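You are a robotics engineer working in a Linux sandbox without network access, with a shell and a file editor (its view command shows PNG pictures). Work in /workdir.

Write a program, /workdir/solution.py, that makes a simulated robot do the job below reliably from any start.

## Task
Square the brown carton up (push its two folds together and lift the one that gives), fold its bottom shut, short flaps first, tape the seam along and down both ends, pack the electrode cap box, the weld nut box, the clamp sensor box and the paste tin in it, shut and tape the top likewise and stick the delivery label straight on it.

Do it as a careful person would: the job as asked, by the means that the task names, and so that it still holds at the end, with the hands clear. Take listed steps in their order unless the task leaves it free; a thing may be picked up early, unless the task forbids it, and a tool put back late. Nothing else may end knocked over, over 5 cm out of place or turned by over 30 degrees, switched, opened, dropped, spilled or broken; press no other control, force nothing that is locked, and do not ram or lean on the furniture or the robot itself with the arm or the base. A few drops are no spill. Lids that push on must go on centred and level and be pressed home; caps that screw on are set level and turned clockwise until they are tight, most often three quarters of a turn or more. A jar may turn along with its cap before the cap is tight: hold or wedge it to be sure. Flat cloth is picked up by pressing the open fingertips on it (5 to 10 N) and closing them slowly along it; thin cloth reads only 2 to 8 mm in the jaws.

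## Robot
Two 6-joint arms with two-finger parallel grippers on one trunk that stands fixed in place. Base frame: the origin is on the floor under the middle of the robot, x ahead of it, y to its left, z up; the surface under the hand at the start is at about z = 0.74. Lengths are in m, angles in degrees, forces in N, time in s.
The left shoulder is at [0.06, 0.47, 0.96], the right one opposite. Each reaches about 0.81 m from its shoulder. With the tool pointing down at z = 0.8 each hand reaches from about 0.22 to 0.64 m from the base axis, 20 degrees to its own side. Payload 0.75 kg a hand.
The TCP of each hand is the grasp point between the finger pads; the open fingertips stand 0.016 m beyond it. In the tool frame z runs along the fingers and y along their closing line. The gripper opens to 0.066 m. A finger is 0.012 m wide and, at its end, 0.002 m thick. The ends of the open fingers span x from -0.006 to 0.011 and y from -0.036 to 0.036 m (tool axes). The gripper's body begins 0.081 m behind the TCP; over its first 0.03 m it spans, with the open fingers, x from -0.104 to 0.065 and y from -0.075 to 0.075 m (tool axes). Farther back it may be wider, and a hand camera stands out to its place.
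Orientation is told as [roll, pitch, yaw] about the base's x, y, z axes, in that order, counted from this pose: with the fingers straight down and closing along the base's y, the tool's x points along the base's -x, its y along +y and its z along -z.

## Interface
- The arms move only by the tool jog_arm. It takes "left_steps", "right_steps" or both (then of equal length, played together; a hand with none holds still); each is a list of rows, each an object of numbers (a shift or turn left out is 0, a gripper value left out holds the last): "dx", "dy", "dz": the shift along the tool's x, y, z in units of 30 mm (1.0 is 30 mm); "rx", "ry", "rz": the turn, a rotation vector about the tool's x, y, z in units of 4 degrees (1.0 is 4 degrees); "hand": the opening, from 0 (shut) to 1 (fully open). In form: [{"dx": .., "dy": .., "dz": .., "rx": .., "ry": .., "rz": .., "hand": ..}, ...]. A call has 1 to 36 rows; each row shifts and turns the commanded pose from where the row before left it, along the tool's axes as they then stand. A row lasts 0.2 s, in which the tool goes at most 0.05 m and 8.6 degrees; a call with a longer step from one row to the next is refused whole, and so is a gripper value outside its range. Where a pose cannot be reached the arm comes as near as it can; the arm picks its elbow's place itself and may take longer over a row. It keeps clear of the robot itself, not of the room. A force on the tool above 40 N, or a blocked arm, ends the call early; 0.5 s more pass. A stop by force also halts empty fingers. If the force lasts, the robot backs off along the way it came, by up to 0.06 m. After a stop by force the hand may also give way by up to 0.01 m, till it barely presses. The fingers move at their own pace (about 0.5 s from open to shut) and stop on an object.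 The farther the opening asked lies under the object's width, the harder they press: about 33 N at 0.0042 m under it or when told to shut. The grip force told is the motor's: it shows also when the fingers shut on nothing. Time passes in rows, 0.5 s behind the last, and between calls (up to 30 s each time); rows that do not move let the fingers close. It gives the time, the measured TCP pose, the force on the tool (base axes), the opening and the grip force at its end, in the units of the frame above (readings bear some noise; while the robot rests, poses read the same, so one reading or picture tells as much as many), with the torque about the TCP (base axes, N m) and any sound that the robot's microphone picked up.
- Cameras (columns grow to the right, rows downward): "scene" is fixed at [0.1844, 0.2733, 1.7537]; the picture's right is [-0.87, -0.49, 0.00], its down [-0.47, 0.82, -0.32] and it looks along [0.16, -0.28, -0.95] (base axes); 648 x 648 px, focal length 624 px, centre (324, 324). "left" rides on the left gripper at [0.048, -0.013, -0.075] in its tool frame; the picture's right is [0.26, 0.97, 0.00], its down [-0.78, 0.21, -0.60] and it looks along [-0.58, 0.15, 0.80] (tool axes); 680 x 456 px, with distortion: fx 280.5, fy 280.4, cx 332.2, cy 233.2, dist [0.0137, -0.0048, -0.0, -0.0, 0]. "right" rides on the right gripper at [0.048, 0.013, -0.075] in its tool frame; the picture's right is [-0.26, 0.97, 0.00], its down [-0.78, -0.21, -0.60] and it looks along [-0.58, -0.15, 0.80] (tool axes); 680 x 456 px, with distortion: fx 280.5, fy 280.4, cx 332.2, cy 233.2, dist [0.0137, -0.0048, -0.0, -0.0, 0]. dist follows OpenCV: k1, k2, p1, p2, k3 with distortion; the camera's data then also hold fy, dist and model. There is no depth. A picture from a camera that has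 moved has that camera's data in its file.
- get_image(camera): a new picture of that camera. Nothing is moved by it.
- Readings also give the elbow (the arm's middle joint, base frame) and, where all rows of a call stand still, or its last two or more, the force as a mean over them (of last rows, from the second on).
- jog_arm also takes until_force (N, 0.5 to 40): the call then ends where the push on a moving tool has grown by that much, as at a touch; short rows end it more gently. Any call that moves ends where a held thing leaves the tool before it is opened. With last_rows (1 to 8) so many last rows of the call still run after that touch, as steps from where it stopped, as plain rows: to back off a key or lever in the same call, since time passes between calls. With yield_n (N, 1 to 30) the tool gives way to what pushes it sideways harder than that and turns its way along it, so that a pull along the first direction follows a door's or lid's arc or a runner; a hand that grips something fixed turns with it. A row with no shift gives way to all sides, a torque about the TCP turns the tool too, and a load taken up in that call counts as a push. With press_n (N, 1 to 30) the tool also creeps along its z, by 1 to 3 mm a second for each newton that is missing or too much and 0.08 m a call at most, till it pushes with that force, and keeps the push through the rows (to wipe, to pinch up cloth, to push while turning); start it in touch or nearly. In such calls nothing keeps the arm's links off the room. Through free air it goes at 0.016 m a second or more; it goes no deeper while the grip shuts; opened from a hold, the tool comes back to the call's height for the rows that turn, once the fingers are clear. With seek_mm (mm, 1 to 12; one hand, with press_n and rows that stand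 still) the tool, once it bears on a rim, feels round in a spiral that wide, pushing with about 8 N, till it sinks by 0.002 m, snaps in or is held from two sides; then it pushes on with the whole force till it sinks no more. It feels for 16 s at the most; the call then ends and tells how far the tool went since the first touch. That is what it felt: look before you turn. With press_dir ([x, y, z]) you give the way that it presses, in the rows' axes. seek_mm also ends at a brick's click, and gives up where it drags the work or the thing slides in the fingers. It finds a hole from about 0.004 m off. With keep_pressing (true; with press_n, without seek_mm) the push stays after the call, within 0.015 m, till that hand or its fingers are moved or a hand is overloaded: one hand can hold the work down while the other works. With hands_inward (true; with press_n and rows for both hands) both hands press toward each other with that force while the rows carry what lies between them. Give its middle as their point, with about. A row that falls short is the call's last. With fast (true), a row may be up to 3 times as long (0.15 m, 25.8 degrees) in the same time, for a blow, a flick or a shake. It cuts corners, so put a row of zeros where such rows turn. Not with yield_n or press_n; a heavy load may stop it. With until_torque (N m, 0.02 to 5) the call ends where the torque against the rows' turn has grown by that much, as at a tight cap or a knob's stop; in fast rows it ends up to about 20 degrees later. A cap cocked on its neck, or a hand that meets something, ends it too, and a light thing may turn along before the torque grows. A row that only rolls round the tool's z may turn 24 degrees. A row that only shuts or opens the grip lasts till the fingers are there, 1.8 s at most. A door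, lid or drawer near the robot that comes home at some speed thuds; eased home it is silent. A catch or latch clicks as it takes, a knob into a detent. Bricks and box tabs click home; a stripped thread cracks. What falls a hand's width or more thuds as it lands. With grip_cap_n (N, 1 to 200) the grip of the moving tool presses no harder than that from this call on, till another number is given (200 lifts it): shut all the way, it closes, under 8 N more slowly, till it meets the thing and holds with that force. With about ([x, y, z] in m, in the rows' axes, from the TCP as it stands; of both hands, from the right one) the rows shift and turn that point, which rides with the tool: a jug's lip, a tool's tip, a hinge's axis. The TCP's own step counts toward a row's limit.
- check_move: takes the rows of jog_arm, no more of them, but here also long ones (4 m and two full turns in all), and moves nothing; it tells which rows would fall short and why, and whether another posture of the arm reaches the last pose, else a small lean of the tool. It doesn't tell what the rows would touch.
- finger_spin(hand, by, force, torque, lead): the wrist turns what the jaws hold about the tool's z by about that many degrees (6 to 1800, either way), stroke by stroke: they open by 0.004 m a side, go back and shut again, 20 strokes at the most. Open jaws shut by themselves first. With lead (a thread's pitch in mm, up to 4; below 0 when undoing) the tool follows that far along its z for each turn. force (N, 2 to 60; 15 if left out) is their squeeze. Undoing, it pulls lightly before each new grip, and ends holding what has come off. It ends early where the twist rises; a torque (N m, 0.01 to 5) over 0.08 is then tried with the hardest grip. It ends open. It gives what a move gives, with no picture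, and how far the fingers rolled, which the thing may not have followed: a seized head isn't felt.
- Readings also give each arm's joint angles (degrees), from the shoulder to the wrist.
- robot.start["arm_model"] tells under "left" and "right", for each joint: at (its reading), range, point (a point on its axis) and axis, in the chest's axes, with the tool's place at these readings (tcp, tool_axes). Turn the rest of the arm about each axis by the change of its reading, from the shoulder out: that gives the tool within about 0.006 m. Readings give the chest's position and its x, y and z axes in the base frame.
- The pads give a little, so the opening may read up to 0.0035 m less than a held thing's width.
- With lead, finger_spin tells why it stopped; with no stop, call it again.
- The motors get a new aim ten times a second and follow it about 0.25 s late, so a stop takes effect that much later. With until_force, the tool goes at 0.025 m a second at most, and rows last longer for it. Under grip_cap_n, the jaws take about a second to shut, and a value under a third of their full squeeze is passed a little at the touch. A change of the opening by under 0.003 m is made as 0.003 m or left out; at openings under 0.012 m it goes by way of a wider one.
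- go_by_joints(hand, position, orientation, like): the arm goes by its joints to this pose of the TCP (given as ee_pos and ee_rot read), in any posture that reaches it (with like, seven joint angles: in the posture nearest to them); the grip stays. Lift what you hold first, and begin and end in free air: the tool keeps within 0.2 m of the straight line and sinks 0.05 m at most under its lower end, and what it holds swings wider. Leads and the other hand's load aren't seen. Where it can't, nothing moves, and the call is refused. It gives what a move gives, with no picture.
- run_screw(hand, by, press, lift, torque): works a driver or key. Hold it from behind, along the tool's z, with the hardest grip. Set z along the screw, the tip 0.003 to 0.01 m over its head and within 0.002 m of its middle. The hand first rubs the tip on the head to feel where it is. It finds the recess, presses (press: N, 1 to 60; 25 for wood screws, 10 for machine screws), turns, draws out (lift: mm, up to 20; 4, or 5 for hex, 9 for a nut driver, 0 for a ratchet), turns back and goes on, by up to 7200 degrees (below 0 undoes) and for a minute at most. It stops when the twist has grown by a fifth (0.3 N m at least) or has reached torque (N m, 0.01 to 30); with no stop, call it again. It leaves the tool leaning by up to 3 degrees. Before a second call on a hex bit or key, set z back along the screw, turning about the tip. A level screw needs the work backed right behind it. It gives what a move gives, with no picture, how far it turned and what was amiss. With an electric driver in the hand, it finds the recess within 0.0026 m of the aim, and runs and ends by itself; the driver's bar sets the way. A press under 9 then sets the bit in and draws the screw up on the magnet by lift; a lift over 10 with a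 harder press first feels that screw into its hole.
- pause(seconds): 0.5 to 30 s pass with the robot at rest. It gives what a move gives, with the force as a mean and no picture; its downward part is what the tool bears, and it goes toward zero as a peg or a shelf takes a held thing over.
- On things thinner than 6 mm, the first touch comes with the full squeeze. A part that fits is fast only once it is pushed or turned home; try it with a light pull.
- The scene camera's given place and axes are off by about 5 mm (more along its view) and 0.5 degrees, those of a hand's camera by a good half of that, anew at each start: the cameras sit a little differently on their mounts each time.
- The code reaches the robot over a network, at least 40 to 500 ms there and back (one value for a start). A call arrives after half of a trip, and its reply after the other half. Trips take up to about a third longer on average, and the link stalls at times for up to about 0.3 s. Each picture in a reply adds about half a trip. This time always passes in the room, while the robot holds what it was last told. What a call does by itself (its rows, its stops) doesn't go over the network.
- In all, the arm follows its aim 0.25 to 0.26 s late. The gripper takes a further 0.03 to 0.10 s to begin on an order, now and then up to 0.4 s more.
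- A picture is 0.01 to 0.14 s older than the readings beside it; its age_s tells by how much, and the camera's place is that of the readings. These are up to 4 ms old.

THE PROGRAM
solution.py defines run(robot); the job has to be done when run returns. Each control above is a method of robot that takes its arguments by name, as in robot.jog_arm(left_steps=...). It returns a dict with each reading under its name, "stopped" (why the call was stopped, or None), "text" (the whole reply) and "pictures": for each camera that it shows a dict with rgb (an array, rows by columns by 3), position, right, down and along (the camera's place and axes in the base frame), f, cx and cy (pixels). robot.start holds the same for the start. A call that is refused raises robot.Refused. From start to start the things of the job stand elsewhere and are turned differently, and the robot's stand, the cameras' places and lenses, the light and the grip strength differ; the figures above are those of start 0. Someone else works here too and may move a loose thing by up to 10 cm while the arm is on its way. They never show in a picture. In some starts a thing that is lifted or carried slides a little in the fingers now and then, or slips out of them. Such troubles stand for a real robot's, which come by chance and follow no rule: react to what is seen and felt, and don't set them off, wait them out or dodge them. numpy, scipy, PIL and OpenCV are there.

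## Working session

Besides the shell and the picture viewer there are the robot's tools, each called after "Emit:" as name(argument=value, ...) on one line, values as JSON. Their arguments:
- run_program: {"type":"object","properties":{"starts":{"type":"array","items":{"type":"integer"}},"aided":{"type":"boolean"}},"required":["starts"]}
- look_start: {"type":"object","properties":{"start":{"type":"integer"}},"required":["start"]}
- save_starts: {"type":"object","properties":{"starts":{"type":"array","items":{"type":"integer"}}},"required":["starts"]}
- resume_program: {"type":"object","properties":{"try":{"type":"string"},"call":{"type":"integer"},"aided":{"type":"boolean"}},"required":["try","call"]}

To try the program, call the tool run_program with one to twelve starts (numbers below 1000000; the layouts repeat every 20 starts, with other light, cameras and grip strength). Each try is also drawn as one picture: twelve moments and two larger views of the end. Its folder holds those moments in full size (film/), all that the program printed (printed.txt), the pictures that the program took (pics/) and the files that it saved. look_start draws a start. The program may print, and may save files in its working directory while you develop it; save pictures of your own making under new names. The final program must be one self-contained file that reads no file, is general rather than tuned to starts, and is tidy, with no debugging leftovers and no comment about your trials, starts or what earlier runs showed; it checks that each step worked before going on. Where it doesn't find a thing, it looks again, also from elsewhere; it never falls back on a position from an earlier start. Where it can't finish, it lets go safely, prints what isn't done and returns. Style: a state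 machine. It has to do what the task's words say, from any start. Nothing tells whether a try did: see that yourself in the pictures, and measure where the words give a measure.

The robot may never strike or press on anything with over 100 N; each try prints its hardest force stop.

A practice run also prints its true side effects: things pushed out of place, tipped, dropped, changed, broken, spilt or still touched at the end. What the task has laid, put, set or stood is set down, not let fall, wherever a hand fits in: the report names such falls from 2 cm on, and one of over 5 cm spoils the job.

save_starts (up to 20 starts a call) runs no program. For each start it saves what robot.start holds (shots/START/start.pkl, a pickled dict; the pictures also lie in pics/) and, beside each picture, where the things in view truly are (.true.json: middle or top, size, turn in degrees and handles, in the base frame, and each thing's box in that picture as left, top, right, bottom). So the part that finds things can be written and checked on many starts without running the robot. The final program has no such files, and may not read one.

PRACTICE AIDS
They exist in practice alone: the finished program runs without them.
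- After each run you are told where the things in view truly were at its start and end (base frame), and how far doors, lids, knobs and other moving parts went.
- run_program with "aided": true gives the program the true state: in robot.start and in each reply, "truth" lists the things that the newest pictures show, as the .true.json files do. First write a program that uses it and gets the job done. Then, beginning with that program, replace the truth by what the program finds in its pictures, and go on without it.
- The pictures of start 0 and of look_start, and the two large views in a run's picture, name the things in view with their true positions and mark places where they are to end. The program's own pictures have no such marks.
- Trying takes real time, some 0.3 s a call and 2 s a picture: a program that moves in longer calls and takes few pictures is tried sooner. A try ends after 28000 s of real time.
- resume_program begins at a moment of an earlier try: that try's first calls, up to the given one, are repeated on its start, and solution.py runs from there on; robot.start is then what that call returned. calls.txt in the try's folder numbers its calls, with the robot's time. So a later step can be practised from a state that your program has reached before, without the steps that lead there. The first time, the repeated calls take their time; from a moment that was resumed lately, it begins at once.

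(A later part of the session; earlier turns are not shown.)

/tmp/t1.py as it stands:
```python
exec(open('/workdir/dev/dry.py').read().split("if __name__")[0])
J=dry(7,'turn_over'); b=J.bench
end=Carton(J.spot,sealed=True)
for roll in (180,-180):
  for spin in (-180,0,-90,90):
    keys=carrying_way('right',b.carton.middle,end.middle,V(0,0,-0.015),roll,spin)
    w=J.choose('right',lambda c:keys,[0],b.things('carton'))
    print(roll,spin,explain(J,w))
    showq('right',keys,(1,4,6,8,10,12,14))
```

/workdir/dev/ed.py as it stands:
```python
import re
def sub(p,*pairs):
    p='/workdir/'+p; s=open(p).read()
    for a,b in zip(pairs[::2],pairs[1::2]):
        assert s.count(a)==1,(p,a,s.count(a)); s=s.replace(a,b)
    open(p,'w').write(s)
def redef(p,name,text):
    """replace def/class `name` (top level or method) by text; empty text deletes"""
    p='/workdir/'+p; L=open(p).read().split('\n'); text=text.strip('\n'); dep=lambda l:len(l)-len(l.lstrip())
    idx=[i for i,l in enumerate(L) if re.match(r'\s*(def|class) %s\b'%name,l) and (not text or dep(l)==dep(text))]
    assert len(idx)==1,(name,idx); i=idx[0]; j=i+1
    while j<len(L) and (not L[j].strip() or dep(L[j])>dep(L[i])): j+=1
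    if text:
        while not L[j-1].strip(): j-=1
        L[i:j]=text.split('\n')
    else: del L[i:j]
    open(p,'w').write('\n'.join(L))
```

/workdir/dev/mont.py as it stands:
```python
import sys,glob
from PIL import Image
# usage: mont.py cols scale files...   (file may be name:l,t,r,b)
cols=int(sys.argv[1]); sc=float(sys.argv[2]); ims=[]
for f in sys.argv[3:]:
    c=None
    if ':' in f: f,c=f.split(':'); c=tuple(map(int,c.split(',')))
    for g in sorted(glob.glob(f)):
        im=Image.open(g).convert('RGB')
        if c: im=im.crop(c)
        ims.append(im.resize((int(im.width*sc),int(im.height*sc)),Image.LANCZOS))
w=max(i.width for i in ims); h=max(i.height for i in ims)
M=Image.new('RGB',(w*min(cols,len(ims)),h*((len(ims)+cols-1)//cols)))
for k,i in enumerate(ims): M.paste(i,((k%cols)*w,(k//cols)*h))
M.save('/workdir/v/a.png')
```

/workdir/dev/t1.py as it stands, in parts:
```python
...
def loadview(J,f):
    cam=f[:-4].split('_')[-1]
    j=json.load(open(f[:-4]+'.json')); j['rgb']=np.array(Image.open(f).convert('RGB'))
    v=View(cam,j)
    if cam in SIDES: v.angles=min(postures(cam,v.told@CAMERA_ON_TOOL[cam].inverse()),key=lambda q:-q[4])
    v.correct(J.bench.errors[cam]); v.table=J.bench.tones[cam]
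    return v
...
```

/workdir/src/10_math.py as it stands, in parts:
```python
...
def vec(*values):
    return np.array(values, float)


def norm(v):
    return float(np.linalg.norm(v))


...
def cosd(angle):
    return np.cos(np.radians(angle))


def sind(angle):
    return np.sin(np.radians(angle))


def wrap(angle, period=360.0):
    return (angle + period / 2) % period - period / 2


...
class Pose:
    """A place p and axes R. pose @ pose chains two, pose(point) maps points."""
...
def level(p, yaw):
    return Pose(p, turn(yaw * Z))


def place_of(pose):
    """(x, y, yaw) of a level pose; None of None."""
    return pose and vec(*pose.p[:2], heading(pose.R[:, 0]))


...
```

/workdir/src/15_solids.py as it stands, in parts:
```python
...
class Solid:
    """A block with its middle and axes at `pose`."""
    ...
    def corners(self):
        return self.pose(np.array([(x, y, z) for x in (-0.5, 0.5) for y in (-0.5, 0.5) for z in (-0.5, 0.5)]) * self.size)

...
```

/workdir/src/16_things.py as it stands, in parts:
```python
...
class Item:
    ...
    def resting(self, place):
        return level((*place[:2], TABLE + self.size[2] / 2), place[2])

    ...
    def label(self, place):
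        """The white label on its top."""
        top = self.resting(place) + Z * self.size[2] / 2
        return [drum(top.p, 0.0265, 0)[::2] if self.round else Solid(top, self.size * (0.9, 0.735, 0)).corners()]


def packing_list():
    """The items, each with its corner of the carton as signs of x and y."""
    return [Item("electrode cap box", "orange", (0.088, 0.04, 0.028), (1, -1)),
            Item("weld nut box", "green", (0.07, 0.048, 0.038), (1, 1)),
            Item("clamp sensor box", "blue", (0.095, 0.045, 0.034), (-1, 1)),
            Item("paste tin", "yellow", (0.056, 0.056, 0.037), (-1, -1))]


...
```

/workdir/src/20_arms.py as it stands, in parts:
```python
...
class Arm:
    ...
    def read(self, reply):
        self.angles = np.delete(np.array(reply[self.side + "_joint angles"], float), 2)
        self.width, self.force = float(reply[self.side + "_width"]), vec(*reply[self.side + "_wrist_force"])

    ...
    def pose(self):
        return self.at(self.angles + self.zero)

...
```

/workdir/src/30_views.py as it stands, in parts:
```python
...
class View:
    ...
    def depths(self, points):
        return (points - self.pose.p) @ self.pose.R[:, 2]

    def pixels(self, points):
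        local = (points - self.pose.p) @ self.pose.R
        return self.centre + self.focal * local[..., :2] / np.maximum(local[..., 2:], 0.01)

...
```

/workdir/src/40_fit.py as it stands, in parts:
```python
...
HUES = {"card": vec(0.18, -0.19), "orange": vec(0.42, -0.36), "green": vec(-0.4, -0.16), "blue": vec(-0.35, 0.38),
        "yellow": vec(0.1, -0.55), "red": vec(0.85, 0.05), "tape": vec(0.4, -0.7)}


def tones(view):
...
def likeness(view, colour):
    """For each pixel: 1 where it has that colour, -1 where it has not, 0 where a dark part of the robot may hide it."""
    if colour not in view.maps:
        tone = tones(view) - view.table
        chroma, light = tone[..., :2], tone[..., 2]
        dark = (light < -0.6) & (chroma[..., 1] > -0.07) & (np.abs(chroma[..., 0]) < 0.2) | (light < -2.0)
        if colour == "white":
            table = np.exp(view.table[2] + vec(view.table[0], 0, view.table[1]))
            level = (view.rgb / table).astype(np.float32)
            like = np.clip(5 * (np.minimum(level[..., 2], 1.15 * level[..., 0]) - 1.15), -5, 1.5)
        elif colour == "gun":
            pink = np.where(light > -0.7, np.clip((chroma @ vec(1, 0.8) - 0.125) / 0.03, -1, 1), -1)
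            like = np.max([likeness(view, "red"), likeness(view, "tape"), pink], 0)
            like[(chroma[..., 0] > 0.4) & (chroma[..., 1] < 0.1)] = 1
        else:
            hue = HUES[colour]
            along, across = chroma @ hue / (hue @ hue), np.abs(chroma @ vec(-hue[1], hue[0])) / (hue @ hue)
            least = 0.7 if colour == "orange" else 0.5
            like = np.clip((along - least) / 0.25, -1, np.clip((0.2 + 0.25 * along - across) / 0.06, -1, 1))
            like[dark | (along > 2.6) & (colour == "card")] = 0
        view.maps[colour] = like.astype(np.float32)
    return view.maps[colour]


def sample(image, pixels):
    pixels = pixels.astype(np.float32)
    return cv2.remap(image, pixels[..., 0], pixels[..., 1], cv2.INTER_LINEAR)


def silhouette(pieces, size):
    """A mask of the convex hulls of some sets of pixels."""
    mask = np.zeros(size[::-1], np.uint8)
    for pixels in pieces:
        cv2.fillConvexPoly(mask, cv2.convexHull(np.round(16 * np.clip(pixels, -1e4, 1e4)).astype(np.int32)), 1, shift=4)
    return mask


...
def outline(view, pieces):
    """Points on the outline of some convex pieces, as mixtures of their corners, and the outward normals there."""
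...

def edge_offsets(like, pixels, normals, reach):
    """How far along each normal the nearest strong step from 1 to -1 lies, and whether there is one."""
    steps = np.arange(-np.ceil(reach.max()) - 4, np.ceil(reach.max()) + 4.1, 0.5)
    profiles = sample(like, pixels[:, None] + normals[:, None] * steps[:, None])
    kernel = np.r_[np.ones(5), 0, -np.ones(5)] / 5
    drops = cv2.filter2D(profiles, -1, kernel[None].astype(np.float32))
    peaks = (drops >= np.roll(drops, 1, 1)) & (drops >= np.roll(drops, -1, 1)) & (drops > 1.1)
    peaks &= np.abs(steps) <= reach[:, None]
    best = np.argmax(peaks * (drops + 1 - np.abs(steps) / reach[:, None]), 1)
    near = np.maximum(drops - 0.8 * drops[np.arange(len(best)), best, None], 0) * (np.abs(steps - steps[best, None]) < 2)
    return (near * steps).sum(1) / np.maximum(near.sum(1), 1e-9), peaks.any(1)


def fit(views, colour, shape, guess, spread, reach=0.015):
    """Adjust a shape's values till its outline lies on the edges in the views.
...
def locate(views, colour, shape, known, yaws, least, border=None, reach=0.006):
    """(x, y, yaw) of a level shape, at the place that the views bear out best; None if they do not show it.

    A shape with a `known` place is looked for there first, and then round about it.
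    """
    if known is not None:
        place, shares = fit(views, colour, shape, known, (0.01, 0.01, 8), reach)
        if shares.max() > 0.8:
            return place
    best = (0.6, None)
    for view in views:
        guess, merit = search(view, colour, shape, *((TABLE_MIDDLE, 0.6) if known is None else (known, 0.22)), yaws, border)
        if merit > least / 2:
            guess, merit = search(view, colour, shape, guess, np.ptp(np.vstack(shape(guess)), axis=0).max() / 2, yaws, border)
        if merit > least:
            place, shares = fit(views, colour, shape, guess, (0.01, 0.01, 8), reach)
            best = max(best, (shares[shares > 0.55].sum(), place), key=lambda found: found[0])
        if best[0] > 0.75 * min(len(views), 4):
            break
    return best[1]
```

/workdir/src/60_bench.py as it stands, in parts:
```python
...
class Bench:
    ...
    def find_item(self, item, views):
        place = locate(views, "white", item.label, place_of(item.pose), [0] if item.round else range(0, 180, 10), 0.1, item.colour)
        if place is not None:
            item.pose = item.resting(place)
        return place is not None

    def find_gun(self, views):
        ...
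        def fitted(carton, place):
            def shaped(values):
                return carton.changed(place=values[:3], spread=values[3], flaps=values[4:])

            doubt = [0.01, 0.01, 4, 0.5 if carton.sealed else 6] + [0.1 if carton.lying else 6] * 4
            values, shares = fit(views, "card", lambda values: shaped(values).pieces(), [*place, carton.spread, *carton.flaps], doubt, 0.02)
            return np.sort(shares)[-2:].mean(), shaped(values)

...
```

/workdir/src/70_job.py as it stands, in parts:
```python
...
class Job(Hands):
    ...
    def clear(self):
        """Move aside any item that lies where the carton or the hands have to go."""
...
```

View /workdir/v/a.png

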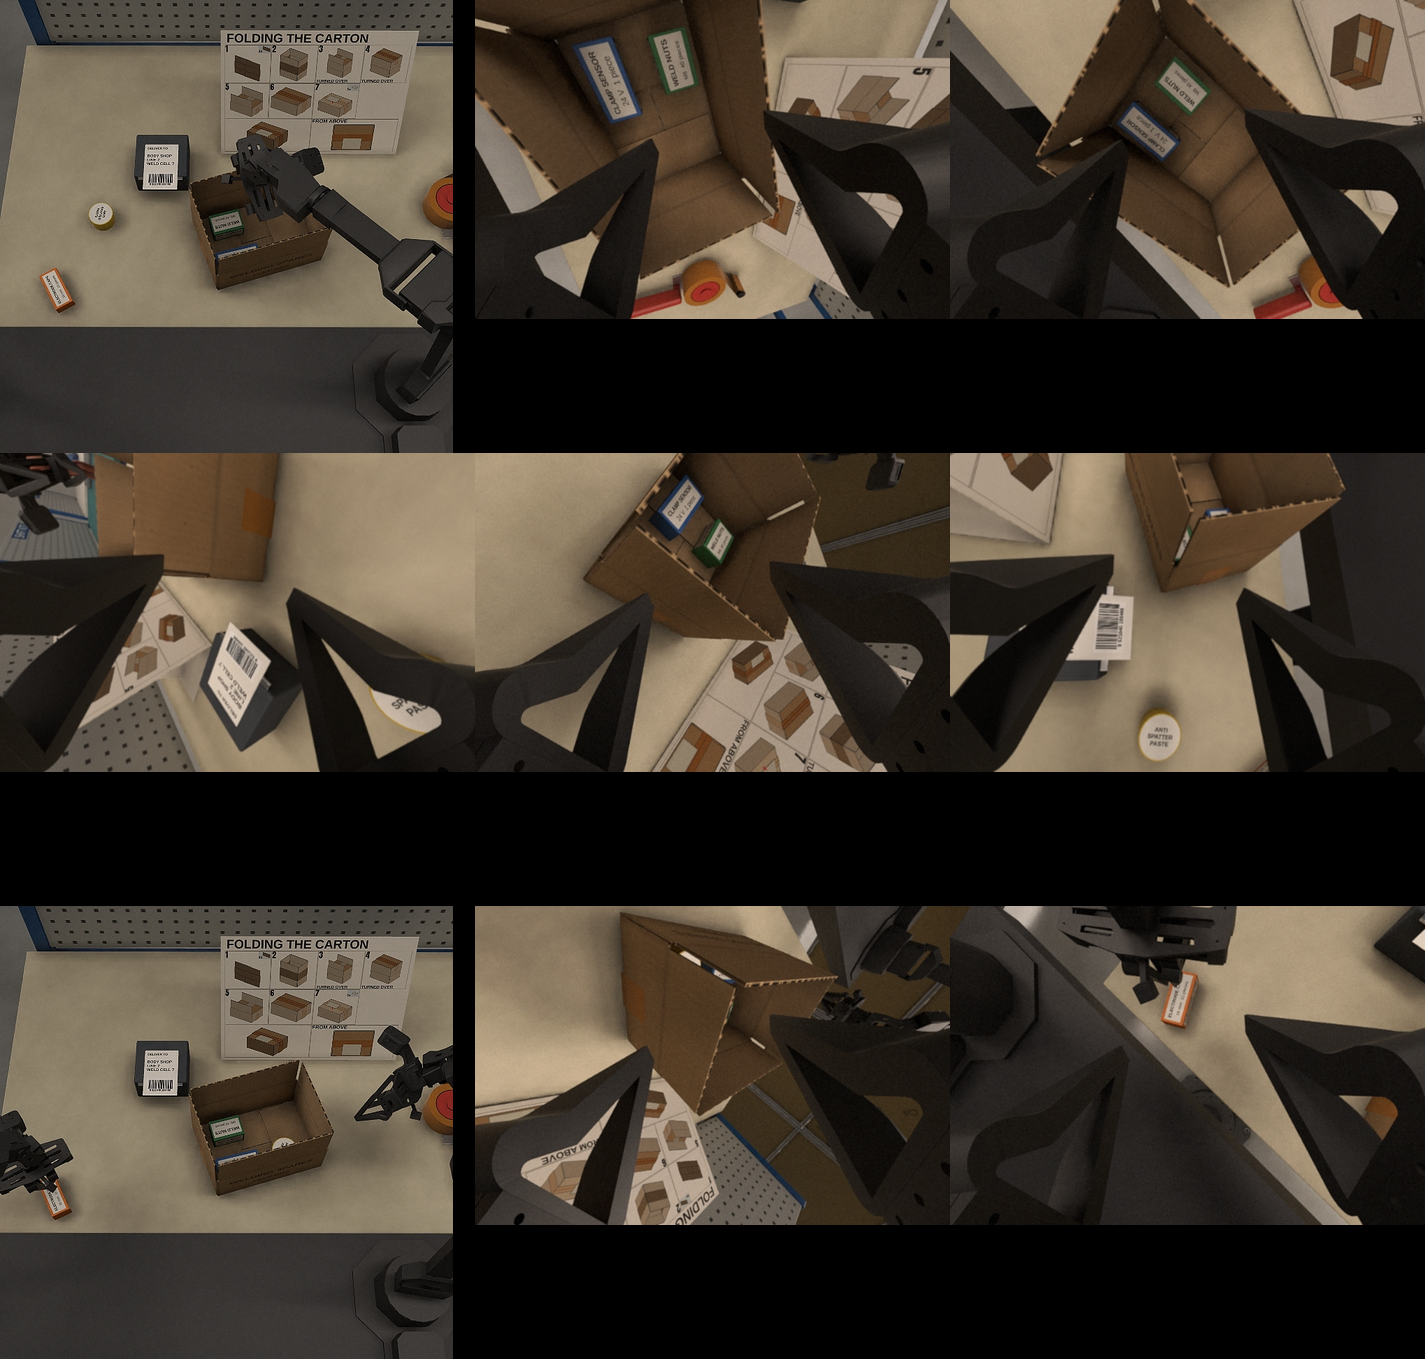

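```bash
cd /workdir; cat dev/off.py | head -30; ls runs | tail -45 | tr '\n' ' '; cat > dev/t20.py <<'E'
exec(open('/workdir/dev/t1.py').read().split("if __name__")[0])
import re,glob,os
def cases(d):
    calls=[l.split() for l in open(d+'/calls.txt') if l.split() and l.split()[0].isdigit()]
    gi=[int(c[0]) for c in calls if 'get_image' in c]
    pics=sorted((f for f in os.listdir(d+'/pics') if f.endswith('.png') and not f.startswith('000')),key=lambda f:int(f.split('_')[0]))
    if len(gi)!=len(pics): return []
    pic=dict(zip(gi,pics))
    states=sorted(int(f[6:-4]) for f in os.listdir(d) if f.startswith('state_'))
    out=[]
    for l in open(d+'/log.txt'):
        m=re.match(r'\s+#(\d+) t\d+ item (ok|NO) (\w+)\s+\((-?\d+),(-?\d+),(-?[\d.]+)\) \| \[(-?\d+),(-?\d+),(-?\d+)\] (-?[\d.]+)',l)
        if not m: continue
        n=int(m[1])
        if n<40: continue
        ks=[n]
        while not pic[ks[0]].endswith('scene.png'): ks.insert(0,ks[0]-1)
        out.append(dict(d=d,n=n,ok=m[2],name=m[3],est=vec(int(m[4])/1e3,int(m[5])/1e3,float(m[6])),true=vec(int(m[7])/1e3,int(m[8])/1e3,float(m[10])),z=int(m[9]),pics=[pic[k] for k in ks],state=max(s for s in states if s<n)))
    return out
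_J={}
def load(c):
    k=(c['d'],c['state'])
    if k not in _J: _J.clear(); _J[k]=pickle.load(open('%s/state_%d.pkl'%k,'rb'))[0]
    J=_J[k]
    item=[i for i in packing_list() if i.name.startswith(c['name'])][0]
    return J,item,[loadview(J,c['d']+'/pics/'+f) for f in c['pics']]
if __name__=='__main__':
    cs=[c for d in sorted(glob.glob('/workdir/runs/1[01]*')) if os.path.exists(d+'/log.txt') and os.path.exists(d+'/state_0.pkl') for c in cases(d)]
    pickle.dump(cs,open('/workdir/dev/itemcases.pkl','wb'))
    print(len(cs),len({c['d'] for c in cs}),Counter((c['ok'],c['z']>{'elect':757,'weld':762,'clamp':760,'paste':762}[c['name']]) for c in cs))
    for c in cs:
        if c['ok']=='NO' or norm((c['est']-c['true'])[:2])>0.008: print(c['d'][-11:],c['n'],c['ok'],c['name'],c['est'],c['true'],c['z'],c['pics'])
E
python dev/t20.py
```

```text
import glob,sys,time,os,pickle,json
for f in sorted(glob.glob('/workdir/src/*.py')): exec(open(f).read())
np.set_printoptions(precision=4,suppress=True,linewidth=200)
V=vec
def mkarms():
    A={s:Arm(s) for s in SIDES}
    for a in A.values(): a.width=0.066; a.q=V(-55,-42,122,0,80,0)
    return A
def showq(side,keys,idx=None):
    for b in (0,1):
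        near=None; out=[]
        for i,k in enumerate(keys):
            o=postures(side,k.pose)
            if not o: out.append('FAR'); continue
            q=o[b] if near is None else min(o,key=lambda q:np.abs(wrap(q-near)).sum()); near=q
            if idx is None or i in idx: out.append(str(q.round().astype(int).tolist()).replace(' ',''))
        print(side[0],b,' '.join(out))
102_start0 102_start10 102_start11 102_start12 102_start13 102_start14 102_start15 102_start2 102_start4 102_start6 102_start8 102_start9 103_start13 104_start13 105_start13 106_start13 107_start13 108_start13 109_start13 110_start13 111_start13 112_start0 112_start11 112_start12 112_start13 112_start14 112_start16 112_start17 112_start18 112_start19 112_start2 112_start6 112_start9 113_start20 113_start21 113_start23 113_start25 113_start28 113_start29 113_start31 113_start33 113_start36 113_start37 113_start38 113_start39 Traceback (most recent call last):
  File "/workdir/dev/t20.py", line 28, in <module>
    cs=[c for d in sorted(glob.glob('/workdir/runs/1[01]*')) if os.path.exists(d+'/log.txt') and os.path.exists(d+'/state_0.pkl') for c in cases(d)]
                                                                                                                                           ~~~~~^^^
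  File "/workdir/dev/t20.py", line 17, in cases
    while not pic[ks[0]].endswith('scene.png'): ks.insert(0,ks[0]-1)
              ~~~^^^^^^^
KeyError: 336
```

```bash
cd /workdir; python - <<'E'
s=open('dev/t20.py').read()
s=s.replace("""        while not pic[ks[0]].endswith('scene.png'): ks.insert(0,ks[0]-1)
""","""        while ks[0] in pic and not pic[ks[0]].endswith('scene.png'): ks.insert(0,ks[0]-1)
        if ks[0] not in pic or n+1 in pic and not pic[n+1].endswith('scene.png'): print('skip',d,n); continue
""")
open('dev/t20.py','w').write(s)
E
python dev/t20.py | cut -c1-200
```

```text
skip /workdir/runs/102_start9 336
skip /workdir/runs/102_start9 354
skip /workdir/runs/102_start9 369
skip /workdir/runs/102_start9 377
skip /workdir/runs/102_start9 392
skip /workdir/runs/102_start9 407
skip /workdir/runs/102_start9 415
skip /workdir/runs/102_start9 432
skip /workdir/runs/102_start9 447
352 34 Counter({('ok', False): 248, ('ok', True): 87, ('NO', True): 13, ('NO', False): 4})
/102_start2 249 NO elect [  0.32   0.08 171.9 ] [ 0.325  0.062 -8.   ] 754 ['271_scene.png', '272_left.png']
/102_start4 53 ok paste [ 0.581 -0.021  0.   ] [   0.569   -0.02  -154.   ] 758 ['069_scene.png', '070_right.png']
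/102_start4 266 ok paste [  0.261   0.044 180.   ] [ 0.252  0.045 26.   ] 758 ['290_scene.png', '291_right.png']
/102_start4 290 ok clamp [  0.28    0.202 -59.8  ] [  0.271   0.202 120.   ] 757 ['315_scene.png', '316_left.png']
/102_start4 307 ok clamp [0.262 0.045 0.   ] [   0.254    0.045 -180.   ] 757 ['333_scene.png', '334_right.png']
/102_start4 330 ok weld [ 0.344  0.271 62.6  ] [   0.335    0.27  -117.   ] 759 ['356_scene.png', '357_left.png']
/102_start4 343 ok weld [ 0.418  0.328 58.7  ] [   0.408    0.328 -121.   ] 759 ['369_scene.png', '370_left.png']
/102_start4 346 ok weld [ 0.417  0.329 58.6  ] [   0.408    0.328 -121.   ] 759 ['372_scene.png', '373_left.png']
/102_start4 362 ok weld [ 0.26   0.043 30.4  ] [   0.251    0.043 -149.   ] 759 ['388_scene.png', '389_right.png']
/102_start4 378 ok weld [  0.411  -0.141 -79.1  ] [  0.401  -0.139 101.   ] 766 ['404_scene.png', '405_right.png']
/102_start4 386 ok elect [  0.484   0.271 161.7  ] [  0.474   0.271 -18.   ] 754 ['412_scene.png', '413_left.png']
/102_start4 403 ok elect [  0.26    0.047 179.7  ] [0.251 0.047 0.   ] 754 ['429_scene.png', '430_right.png']
/102_start4 419 ok elect [  0.429  -0.241 -80.9  ] [ 0.419 -0.242 99.   ] 761 ['445_scene.png', '446_right.png']
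112_start13 58 NO weld [ 0.282  0.169 39.1  ] [ 0.307  0.244 38.   ] 759 ['075_scene.png', '076_left.png']
113_start23 317 ok elect [  0.448  -0.235 106.   ] [  0.44   -0.239 -74.   ] 761 ['342_scene.png', '343_right.png']
113_start23 395 NO clamp [  0.337  -0.158 -74.   ] [  0.324  -0.166 106.   ] 764 ['420_scene.png', '421_right.png']
113_start23 398 NO clamp [  0.337  -0.158 -74.   ] [  0.324  -0.166 106.   ] 764 ['423_scene.png', '424_right.png']
113_start25 364 NO weld [  0.422  -0.132 108.3  ] [  0.428  -0.123 106.   ] 766 ['391_scene.png', '392_right.png']
113_start25 367 NO weld [  0.422  -0.132 108.3  ] [  0.428  -0.123 106.   ] 766 ['394_scene.png', '395_right.png']
113_start25 372 NO weld [  0.422  -0.132 108.3  ] [  0.428  -0.123 106.   ] 766 ['398_scene.png', '399_left.png', '400_right.png']
113_start25 377 ok weld [ 0.608  0.064 89.9  ] [  0.428  -0.123 106.   ] 766 ['403_scene.png', '404_left.png', '405_right.png']
113_start25 433 NO elect [ 0.281  0.245 30.1  ] [ 0.276  0.25  27.   ] 754 ['460_scene.png', '461_right.png']
113_start25 437 NO elect [ 0.281  0.245 30.1  ] [ 0.276  0.25  27.   ] 754 ['464_scene.png', '465_right.png']
113_start33 390 NO weld [  0.414  -0.115 -71.   ] [  0.417  -0.113 -72.   ] 766 ['415_scene.png', '416_right.png']
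113_start33 431 NO elect [  0.445  -0.215 105.7  ] [  0.448  -0.215 106.   ] 761 ['456_scene.png', '457_right.png']
113_start33 434 NO elect [  0.445  -0.215 105.7  ] [  0.448  -0.215 106.   ] 761 ['459_scene.png', '460_right.png']
113_start33 439 NO elect [  0.445  -0.215 105.7  ] [  0.448  -0.215 106.   ] 761 ['463_scene.png', '464_left.png', '465_right.png']
113_start33 444 NO elect [  0.445  -0.215 105.7  ] [  0.448  -0.215 106.   ] 761 ['468_scene.png', '469_left.png', '470_right.png']
113_start33 449 NO elect [  0.445  -0.215 105.7  ] [  0.448  -0.215 106.   ] 761 ['473_scene.png', '474_left.png', '475_right.png']
113_start36 366 ok clamp [ 0.28   0.034 89.5  ] [ 0.278  0.049 89.   ] 757 ['393_scene.png', '394_right.png']
113_start38 280 NO elect [  0.446  -0.219 104.9  ] [  0.453  -0.222 104.   ] 761 ['304_scene.png', '305_right.png']
113_start39 441 NO clamp [  0.342  -0.157 -75.2  ] [  0.338  -0.158 104.   ] 764 ['465_scene.png', '466_right.png']
113_start39 521 ok paste [0.508 0.212 0.   ] [ 0.277 -0.01  34.   ] 758 ['545_scene.png', '546_right.png']
```

```bash
cd /workdir; r=runs; python dev/mont.py 3 0.7 $r/113_start33/pics/457_right.png $r/113_start33/pics/460_right.png $r/113_start23/pics/421_right.png $r/113_start23/pics/424_right.png $r/113_start39/pics/546_right.png $r/113_start36/pics/394_right.png $r/113_start39/pics/545_scene.png $r/113_start36/pics/393_scene.png $r/113_start33/pics/463_scene.png
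```

```text
(no output)
```

View /workdir/v/a.png

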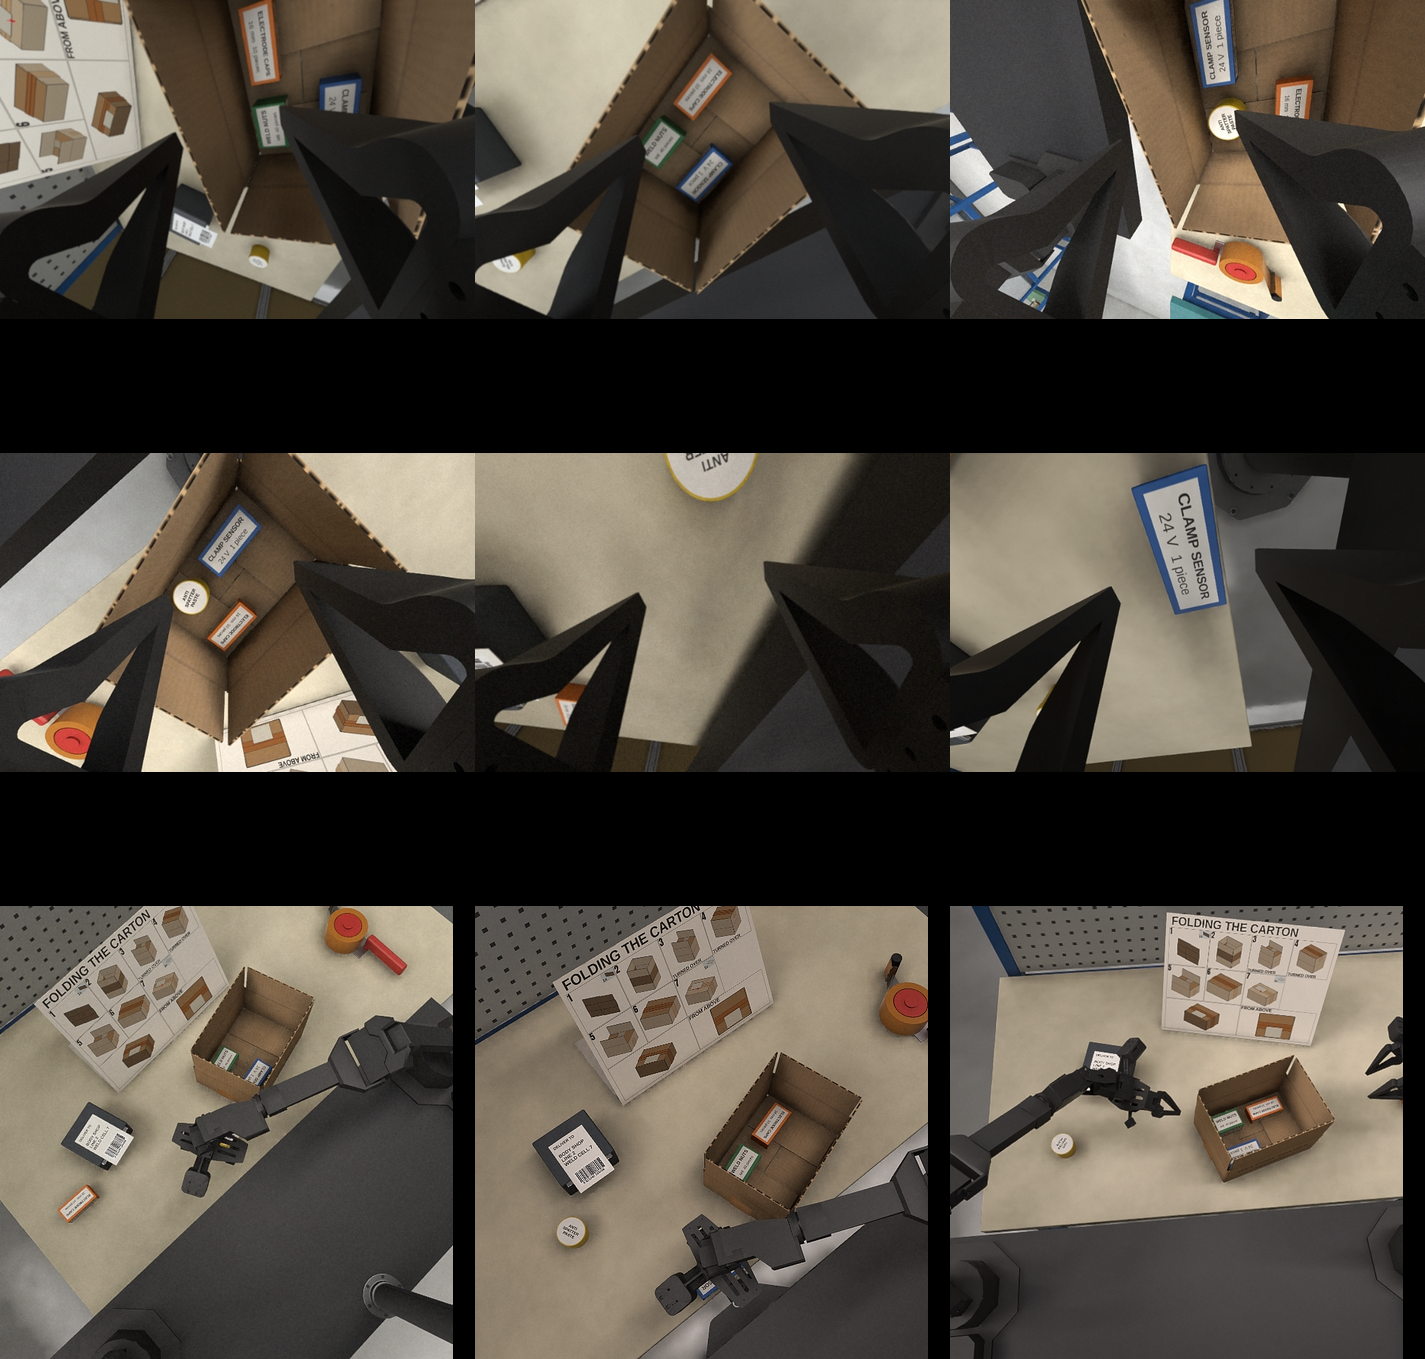

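```bash
cd /workdir; cat > dev/t21.py <<'E'
exec(open('/workdir/dev/t20.py').read().split("if __name__")[0])
cs=pickle.load(open('/workdir/dev/itemcases.pkl','rb'))
inside=lambda c:c['z']>{'elect':757,'weld':762,'clamp':760,'paste':762}[c['name']]
def rimmed(view,colour,pieces):
    mixtures,normals=outline(view,pieces)
    if len(normals)<8: return 0
    pts=mixtures@np.vstack(pieces)
    steps=np.linspace(0,0.005,6)[:,None]*(view.focal[0]/view.depths(pts))[:,None,None]
    return (sample(likeness(view,colour),view.pixels(pts)[:,None]+normals[:,None]*steps).max(1)>0).mean()
rows=[]
for c in cs:
    if not inside(c) or c['d'][-12:-9] not in ('113','/11'): continue
    J,item,vs=load(c); v=vs[-1]
    pl=c['est'] if c['ok']=='ok' and norm((c['est']-c['true'])[:2])<0.02 else c['true']
    lab=item.label(pl)[0]
    m=silhouette([v.pixels(lab.mean(0)+0.7*(lab-lab.mean(0)))],v.size)>0
    cf=silhouette([v.pixels(J.bench.carton.pose(Solid(Pose(-0.045*Z),(0.16,0.23,0)).corners()))],v.size)>0
    table=np.exp(v.table[2]+vec(v.table[0],0,v.table[1])); lv=v.rgb/table; w=np.minimum(lv[...,2],1.15*lv[...,0])
    card=cf&(likeness(v,'card')>0)
    if m.sum()<50: continue
    print(c['d'][-7:],c['n'],c['ok'],c['name'],'label %.2f'%np.percentile(w[m],65),'card',np.percentile(w[card],[50,95]).round(2) if card.any() else '', 'rim',[round(rimmed(x,item.colour,[lab]),2) for x in vs])
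E
python dev/t21.py | sed 's/np.float64//g' | sort -k6 -n | awk 'NR<=22 || NR%6==0'
```

```text
Traceback (most recent call last):
  File "/workdir/dev/t21.py", line 1, in <module>
    exec(open('/workdir/dev/t20.py').read().split("if __name__")[0])
    ~~~~^^^^^^^^^^^^^^^^^^^^^^^^^^^^^^^^^^^^^^^^^^^^^^^^^^^^^^^^^^^^
  File "<string>", line 1
    exec(open('/workdir/dev/t1.py').read().split("
                                                 ^
SyntaxError: unterminated string literal (detected at line 1)
```

```bash
cd /workdir; sed -i '1s/.*/exec(open("\/workdir\/dev\/t20.py").read().rsplit("if __name__",1)[0])/' dev/t21.py; python dev/t21.py | sed 's/np.float64//g' | sort -k6 -n | awk 'NR<=22 || NR%6==0'
```

```text
start33 439 NO elect label 0.26 card [0.24 0.26] rim [(0.63), (0.0), (0.16)]
start33 444 NO elect label 0.28 card [0.28 0.3 ] rim [(0.63), (0.1), (0.0)]
start33 449 NO elect label 0.30 card [0.24 0.32] rim [(0.63), (0.21), (0.03)]
start29 394 ok weld label 0.77 card [0.24 0.39] rim [(1.0), (1.0)]
start12 466 ok weld label 0.83 card [0.22 0.3 ] rim [(0.25), (1.0)]
start20 376 ok weld label 0.83 card [0.23 0.41] rim [(1.0), (1.0)]
start14 435 ok clamp label 0.84 card [0.23 0.34] rim [(0.41), (1.0)]
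start14 314 ok weld label 0.87 card [0.28 0.47] rim [(0.29), (1.0)]
start25 364 NO weld label 0.90 card [0.29 0.41] rim [(1.0), (1.0)]
start38 402 ok weld label 0.91 card [0.25 0.36] rim [(0.97), (1.0)]
start25 367 NO weld label 0.92 card [0.31 0.42] rim [(1.0), (1.0)]
start39 481 ok weld label 0.92 card [0.3  0.43] rim [(0.5), (1.0)]
start23 398 NO clamp label 0.93 card [0.31 0.38] rim [(0.41), (0.33)]
start33 431 NO elect label 0.94 card [0.29 0.42] rim [(0.63), (0.62)]
start33 434 NO elect label 0.94 card [0.29 0.43] rim [(0.3), (0.63)]
start14 395 ok elect label 0.95 card [0.25 0.37] rim [(0.27), (1.0)]
start33 393 ok weld label 0.95 card [0.32 0.43] rim [(0.64), (1.0)]
start38 283 ok elect label 0.95 card [0.36 0.47] rim [(0.5), (1.0)]
start20 295 ok elect label 0.96 card [0.31 0.47] rim [(0.13), (1.0)]
start28 324 ok weld label 0.96 card [0.32 0.41] rim [(0.11), (1.0)]
start33 390 NO weld label 0.96 card [0.31 0.41] rim [(0.36), (1.0)]
start25 309 ok clamp label 0.97 card [0.34 0.44] rim [(0.24), (1.0)]
start38 280 NO elect label 0.97 card [0.33 0.43] rim [(0.36), (1.0)]
start33 353 ok clamp label 1.01 card [0.38 0.45] rim [(0.32), (1.0)]
start36 342 ok elect label 1.07 card [0.35 0.47] rim [(0.53), (1.0)]
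start21 290 ok weld label 1.14 card [0.4  0.48] rim [(0.84), (1.0)]
start36 382 ok clamp label 1.20 card [0.34 0.46] rim [(1.0), (1.0)]
start25 417 ok paste label 1.38 card [0.35 0.45] rim [(0.71), (1.0)]
```

```bash
cd /workdir; python - <<'E'
exec(open('/workdir/dev/ed.py').read())
sub('40_fit.py','''        "yellow": vec(0.1, -0.55), "red": vec(0.85, 0.05), "tape": vec(0.4, -0.7)}
''','''        "yellow": vec(0.1, -0.55), "red": vec(0.85, 0.05), "tape": vec(0.4, -0.7)}
WHITES = {"white": 1.15, "shaded white": 0.6}
''','''        if colour == "white":
            table''','''        if colour in WHITES:
            table''','''1.15 * level[..., 0]) - 1.15), -5, 1.5)''','''1.15 * level[..., 0]) - WHITES[colour]), -5, 1.5)''',
'''    if colour == "white":
        within''','''    if colour in WHITES:
        within''',
'''def edge_offsets(''','''def bordered(view, colour, pieces):
    """The share of the outline of some convex pieces that has a colour just outside it."""
    mixtures, normals = outline(view, pieces)
    if len(normals) < 8:
        return 0
    points = mixtures @ np.vstack(pieces)
    steps = np.outer(view.focal[0] / view.depths(points), np.linspace(0, 0.005, 6))
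    return np.mean(sample(likeness(view, colour), view.pixels(points)[:, None] + normals[:, None] * steps[..., None]).max(1) > 0)


def edge_offsets(''',
'''    if known is not None:
        place, shares = fit(views, colour, shape, known, (0.01, 0.01, 8), reach)
''','''    def fitted(guess):
        place, shares = fit(views, colour, shape, guess, (0.01, 0.01, 8), reach)
        return place, shares * (border is None or any(bordered(view, border, shape(place)) > 0.25 for view in views))

    if known is not None:
        place, shares = fitted(known)
''','''            place, shares = fit(views, colour, shape, guess, (0.01, 0.01, 8), reach)
            best''','''            place, shares = fitted(guess)
            best''')
sub('60_bench.py','''        place = locate(views, "white", item.label, place_of(item.pose), [0] if item.round else range(0, 180, 10), 0.1, item.colour)
        if place is not None:
            item.pose = item.resting(place)
        return place is not None
''','''        for white in WHITES:
            place = locate(views, white, item.label, place_of(item.pose), [0] if item.round else range(0, 180, 10), 0.1, item.colour)
            if place is not None:
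                item.pose = item.resting(place)
                return True
        return False
''')
E
cat > dev/t22.py <<'E'
exec(open("/workdir/dev/t20.py").read().rsplit("if __name__",1)[0])
cs=pickle.load(open('/workdir/dev/itemcases.pkl','rb'))
inside=lambda c:c['z']>{'elect':757,'weld':762,'clamp':760,'paste':762}[c['name']]
rng=np.random.default_rng(int(sys.argv[1])); T=Counter()
for c in cs[int(sys.argv[1])%2::2]:
    if '102_start4' in c['d']: continue
    J,item,vs=load(c)
    for mode,r in (('near',0.005),('mid',0.017),('far',0.08)):
        if inside(c) and mode=='far': continue
        a=rng.uniform(0,360); k=c['true']+(r*cosd(a),r*sind(a),rng.normal(0,2 if mode=='near' else 6))
        item.pose=item.resting(k); ok=J.bench.find_item(item,vs); p=place_of(item.pose)
        e=norm((p-c['true'])[:2]); ey=0 if item.round else abs(wrap(p[2]-c['true'][2],180))
        res='NO' if not ok else 'good' if e<0.0095 and ey<6 else 'BAD'
        T[mode,inside(c),res]+=1
        if res=='BAD' or res=='NO' and mode=='near': print(c['d'][-11:],c['n'],c['name'],mode,inside(c),res,'%.0f %.0f'%(e*1e3,ey))
print(sorted(T.items()))
E
time (python dev/t22.py 0 > /tmp/a0 & python dev/t22.py 1 > /tmp/a1; wait); cat /tmp/a0 /tmp/a1
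```

```text
/102_start0 258 elect near True NO 5 2
102_start10 411 clamp mid False BAD 17 0
102_start11 312 elect near True NO 5 1
102_start15 328 weld mid True BAD 264 60
102_start15 376 paste mid False BAD 278 0
102_start15 376 paste far False BAD 264 0
/102_start2 348 weld near True NO 5 1
/102_start6 314 weld near True BAD 281 28
/102_start6 380 paste mid False BAD 284 0
/102_start6 380 paste far False BAD 266 0
/102_start8 328 clamp near False BAD 10 0
/102_start8 385 weld near False NO 5 0
/102_start9 281 elect far False BAD 323 41
/102_start9 307 weld mid False BAD 14 1
/102_start9 307 weld far False BAD 14 1
112_start12 411 elect near False NO 5 2
112_start19 482 clamp mid False BAD 25 1
/112_start2 281 elect near True NO 5 4
/112_start2 361 clamp mid True BAD 18 0
/112_start6 374 weld mid True BAD 265 33
113_start20 384 paste mid False BAD 231 0
113_start21 298 elect mid False BAD 292 74
113_start21 298 elect far False BAD 326 16
113_start21 331 elect mid True BAD 17 1
113_start21 379 clamp near False NO 5 1
113_start21 411 clamp near True NO 5 1
113_start25 309 clamp mid True BAD 289 75
113_start25 377 weld mid True BAD 259 16
113_start28 251 clamp near False BAD 12 0
113_start28 251 clamp mid False BAD 17 0
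113_start28 364 elect mid True BAD 22 0
113_start36 301 weld near True NO 5 2
113_start37 333 weld near True NO 5 2
113_start39 441 clamp mid True BAD 14 0
113_start39 452 weld mid False BAD 250 86
113_start39 507 paste far False BAD 291 0
[(('far', False, 'BAD'), 6), (('far', False, 'NO'), 33), (('far', False, 'good'), 81), (('mid', False, 'BAD'), 9), (('mid', False, 'NO'), 33), (('mid', False, 'good'), 78), (('mid', True, 'BAD'), 8), (('mid', True, 'NO'), 25), (('mid', True, 'good'), 16), (('near', False, 'BAD'), 2), (('near', False, 'NO'), 3), (('near', False, 'good'), 115), (('near', True, 'BAD'), 1), (('near', True, 'NO'), 7), (('near', True, 'good'), 41)]
102_start10 370 paste mid False BAD 206 0
102_start14 65 clamp mid False BAD 20 0
102_start15 288 elect near True NO 5 1
/102_start6 274 elect near True NO 5 1
/102_start6 340 clamp mid False BAD 17 0
/102_start6 397 paste far False BAD 314 0
/102_start8 260 elect near False NO 5 1
/102_start8 320 elect mid True BAD 19 0
/102_start9 297 elect mid True BAD 16 0
112_start12 427 elect mid True BAD 266 28
112_start14 314 weld near True NO 5 0
112_start14 420 clamp mid False BAD 19 1
112_start19 511 clamp mid False BAD 20 0
/112_start2 265 elect near False BAD 10 1
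113_start20 295 elect near True NO 5 3
113_start20 295 elect mid True BAD 20 0
113_start21 258 weld far False BAD 284 19
113_start21 290 weld mid True BAD 291 16
113_start21 315 elect far False BAD 327 35
113_start21 339 paste mid False BAD 196 0
113_start21 339 paste far False BAD 196 0
113_start21 396 clamp mid False BAD 23 0
113_start23 325 paste far False BAD 307 0
113_start25 66 elect far False BAD 298 2
113_start25 385 paste far False BAD 304 0
113_start25 433 elect near False NO 5 0
113_start28 324 weld mid True BAD 236 86
113_start29 359 weld mid False BAD 16 1
113_start29 359 weld far False BAD 16 1
113_start29 442 paste mid False BAD 263 0
113_start29 442 paste far False BAD 288 0
113_start33 66 elect near False BAD 11 1
113_start33 449 elect near True NO 5 2
113_start36 342 elect mid True BAD 17 1
113_start36 390 paste mid False BAD 182 0
113_start36 390 paste far False BAD 182 0
113_start38 387 weld near False NO 5 3
113_start39 489 paste mid False BAD 206 0
113_start39 489 paste far False BAD 206 0
[(('far', False, 'BAD'), 11), (('far', False, 'NO'), 31), (('far', False, 'good'), 79), (('mid', False, 'BAD'), 11), (('mid', False, 'NO'), 29), (('mid', False, 'good'), 81), (('mid', True, 'BAD'), 7), (('mid', True, 'NO'), 20), (('mid', True, 'good'), 20), (('near', False, 'BAD'), 2), (('near', False, 'NO'), 3), (('near', False, 'good'), 116), (('near', True, 'NO'), 5), (('near', True, 'good'), 42)]Traceback (most recent call last):
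  File "<stdin>", line 2, in <module>
  File "<string>", line 3, in sub
FileNotFoundError: [Errno 2] No such file or directory: '/workdir/40_fit.py'

real	0m35.578s
user	1m6.203s
sys	0m1.935s
```

```bash
cd /workdir; python - <<'E'
exec(open('/workdir/dev/ed.py').read())
sub('src/40_fit.py','''        "yellow": vec(0.1, -0.55), "red": vec(0.85, 0.05), "tape": vec(0.4, -0.7)}
''','''        "yellow": vec(0.1, -0.55), "red": vec(0.85, 0.05), "tape": vec(0.4, -0.7)}
WHITES = {"white": 1.15, "shaded white": 0.6}
''','''        if colour == "white":
            table''','''        if colour in WHITES:
            table''','''1.15 * level[..., 0]) - 1.15), -5, 1.5)''','''1.15 * level[..., 0]) - WHITES[colour]), -5, 1.5)''',
'''    if colour == "white":
        within''','''    if colour in WHITES:
        within''',
'''def edge_offsets(''','''def bordered(view, colour, pieces):
    """The share of the outline of some convex pieces that has a colour just outside it."""
    mixtures, normals = outline(view, pieces)
    if len(normals) < 8:
        return 0
    points = mixtures @ np.vstack(pieces)
    steps = np.outer(view.focal[0] / view.depths(points), np.linspace(0, 0.005, 6))
    return np.mean(sample(likeness(view, colour), view.pixels(points)[:, None] + normals[:, None] * steps[..., None]).max(1) > 0)


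def edge_offsets(''',
'''    if known is not None:
        place, shares = fit(views, colour, shape, known, (0.01, 0.01, 8), reach)
''','''    def fitted(guess):
        place, shares = fit(views, colour, shape, guess, (0.01, 0.01, 8), reach)
        return place, shares * (border is None or any(bordered(view, border, shape(place)) > 0.25 for view in views))

    if known is not None:
        place, shares = fitted(known)
''','''            place, shares = fit(views, colour, shape, guess, (0.01, 0.01, 8), reach)
            best''','''            place, shares = fitted(guess)
            best''')
sub('src/60_bench.py','''        place = locate(views, "white", item.label, place_of(item.pose), [0] if item.round else range(0, 180, 10), 0.1, item.colour)
        if place is not None:
            item.pose = item.resting(place)
        return place is not None
''','''        for white in WHITES:
            place = locate(views, white, item.label, place_of(item.pose), [0] if item.round else range(0, 180, 10), 0.1, item.colour)
            if place is not None:
                item.pose = item.resting(place)
                return True
        return False
''')
E
time (python dev/t22.py 0 > /tmp/a0 & python dev/t22.py 1 > /tmp/a1; wait); cat /tmp/a0 /tmp/a1
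```

```text
102_start10 411 clamp mid False BAD 17 0
/102_start8 328 clamp near False BAD 10 0
/102_start9 307 weld mid False BAD 14 1
/102_start9 307 weld far False BAD 14 1
112_start19 482 clamp mid False BAD 25 1
/112_start2 361 clamp mid True BAD 18 0
113_start21 331 elect mid True BAD 17 1
113_start21 356 paste far False BAD 327 0
113_start28 251 clamp near False BAD 12 0
113_start28 251 clamp mid False BAD 17 0
113_start28 364 elect mid True BAD 22 0
113_start39 441 clamp mid True BAD 14 0
[(('far', False, 'BAD'), 2), (('far', False, 'good'), 118), (('mid', False, 'BAD'), 4), (('mid', False, 'NO'), 2), (('mid', False, 'good'), 114), (('mid', True, 'BAD'), 4), (('mid', True, 'good'), 45), (('near', False, 'BAD'), 2), (('near', False, 'good'), 118), (('near', True, 'good'), 49)]
102_start14 65 clamp mid False BAD 20 0
/102_start6 340 clamp mid False BAD 17 0
/102_start8 320 elect mid True BAD 19 0
/102_start9 297 elect mid True BAD 16 0
112_start14 420 clamp mid False BAD 19 1
112_start19 511 clamp mid False BAD 20 0
/112_start2 265 elect near False BAD 10 1
113_start20 295 elect mid True BAD 20 0
113_start21 396 clamp mid False BAD 23 0
113_start29 359 weld mid False BAD 16 1
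113_start29 359 weld far False BAD 16 1
113_start33 66 elect near False BAD 11 1
113_start33 449 elect near True BAD 15 1
113_start33 449 elect mid True BAD 16 1
113_start36 342 elect mid True BAD 17 1
[(('far', False, 'BAD'), 1), (('far', False, 'NO'), 4), (('far', False, 'good'), 116), (('mid', False, 'BAD'), 6), (('mid', False, 'NO'), 2), (('mid', False, 'good'), 113), (('mid', True, 'BAD'), 5), (('mid', True, 'good'), 42), (('near', False, 'BAD'), 2), (('near', False, 'good'), 119), (('near', True, 'BAD'), 1), (('near', True, 'good'), 46)]
real	0m43.987s
user	1m23.490s
sys	0m1.888s
```

```bash
cd /workdir; python - <<'E'
exec(open('/workdir/dev/ed.py').read())
sub('src/40_fit.py','''    if known is not None:
        place, shares = fitted(known)
        if shares.max() > 0.8:
            return place
    best = (0.6, None)
''','''    best = (0.6, None)
    if known is not None:
        place, shares = fitted(known)
        if shares.max() > 0.93:
            return place
        if shares.max() > 0.8:
            best = (shares[shares > 0.55].sum(), place)
''')
E
sed -i "s/print(c\['d'\]\[-11:\],c\['n'\],c\['name'\],mode,inside(c),res,/print(c['d'][-11:],c['n'],c['name'],mode,inside(c),res,p,c['pics'],/" dev/t22.py
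time (python dev/t22.py 0 > /tmp/a0 & python dev/t22.py 1 > /tmp/a1; wait); cat /tmp/a0 /tmp/a1
```

```text
/102_start8 328 clamp near False BAD [   0.3955    0.1114 -149.7716] ['353_scene.png', '354_left.png'] 10 0
/102_start9 307 weld mid False BAD [ 0.2263  0.1872 51.5512] ['331_scene.png', '332_left.png'] 14 1
/102_start9 307 weld far False BAD [ 0.2263  0.1871 51.5511] ['331_scene.png', '332_left.png'] 14 1
/112_start2 361 clamp mid True BAD [  0.3285  -0.129  104.8849] ['388_scene.png', '389_right.png'] 18 0
113_start21 331 elect mid True BAD [  0.4445  -0.2542 107.735 ] ['355_scene.png', '356_right.png'] 17 1
113_start21 356 paste far False BAD [0.4241 0.3319 0.    ] ['380_scene.png', '381_right.png'] 327 0
113_start28 364 elect mid True BAD [  0.458   -0.2214 104.7481] ['391_scene.png', '392_right.png'] 22 0
113_start39 441 clamp mid True BAD [  0.331   -0.1458 104.2329] ['465_scene.png', '466_right.png'] 14 0
[(('far', False, 'BAD'), 2), (('far', False, 'good'), 118), (('mid', False, 'BAD'), 1), (('mid', False, 'NO'), 2), (('mid', False, 'good'), 117), (('mid', True, 'BAD'), 4), (('mid', True, 'good'), 45), (('near', False, 'BAD'), 1), (('near', False, 'good'), 119), (('near', True, 'good'), 49)]
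/102_start8 320 elect mid True BAD [  0.4385  -0.2352 -78.8146] ['345_scene.png', '346_right.png'] 19 0
113_start20 295 elect mid True BAD [  0.4568  -0.2359 105.7903] ['320_scene.png', '321_right.png'] 20 0
113_start29 359 weld mid False BAD [   0.2239    0.1883 -127.9154] ['382_scene.png', '383_left.png'] 16 1
113_start29 359 weld far False BAD [ 0.2239  0.1883 52.0902] ['382_scene.png', '383_left.png'] 16 1
113_start33 449 elect near True BAD [  0.4587  -0.2262 106.9872] ['473_scene.png', '474_left.png', '475_right.png'] 15 1
113_start33 449 elect mid True BAD [  0.4587  -0.2262 107.0519] ['473_scene.png', '474_left.png', '475_right.png'] 16 1
113_start36 342 elect mid True BAD [  0.4518  -0.2364 106.7779] ['369_scene.png', '370_right.png'] 17 1
[(('far', False, 'BAD'), 1), (('far', False, 'NO'), 4), (('far', False, 'good'), 116), (('mid', False, 'BAD'), 1), (('mid', False, 'NO'), 2), (('mid', False, 'good'), 118), (('mid', True, 'BAD'), 4), (('mid', True, 'good'), 43), (('near', False, 'good'), 121), (('near', True, 'BAD'), 1), (('near', True, 'good'), 46)]
real	0m43.966s
user	1m24.499s
sys	0m1.353s
```

```bash
cd /workdir; r=runs; python dev/mont.py 2 0.8 $r/113_start21/pics/380_scene.png $r/113_start21/pics/381_right.png $r/113_start29/pics/382_scene.png $r/113_start29/pics/383_left.png; grep -n -B3 -A4 "#359" runs/113_start29/log.txt | cut -c1-150
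```

```text
150-#349 t723 cpu34 pic145 == pack
151-   #354 t733 carton ok (394,-197,16.7) sp92 [4,0,0,1] | (398,-198,16.4) z792 sp87.9 b[90,90,90,90]
152-   #354 enter l 0.7 P[0,0,9][0,20,0]
153:   #359 t746 item ok weld  (234,183,52.9) | [239,182,759] -127.0
154-   #362 enter l 1.0 P[250,45,759][180,0,180]
155-   #376 enter r 0.8 P[0,0,9][0,0,0]
156-   #379 t798 item ok weld  (250,45,-0.6) | [254,45,759] 179.0
157-   #382 enter r 0.5 (270,5)
```

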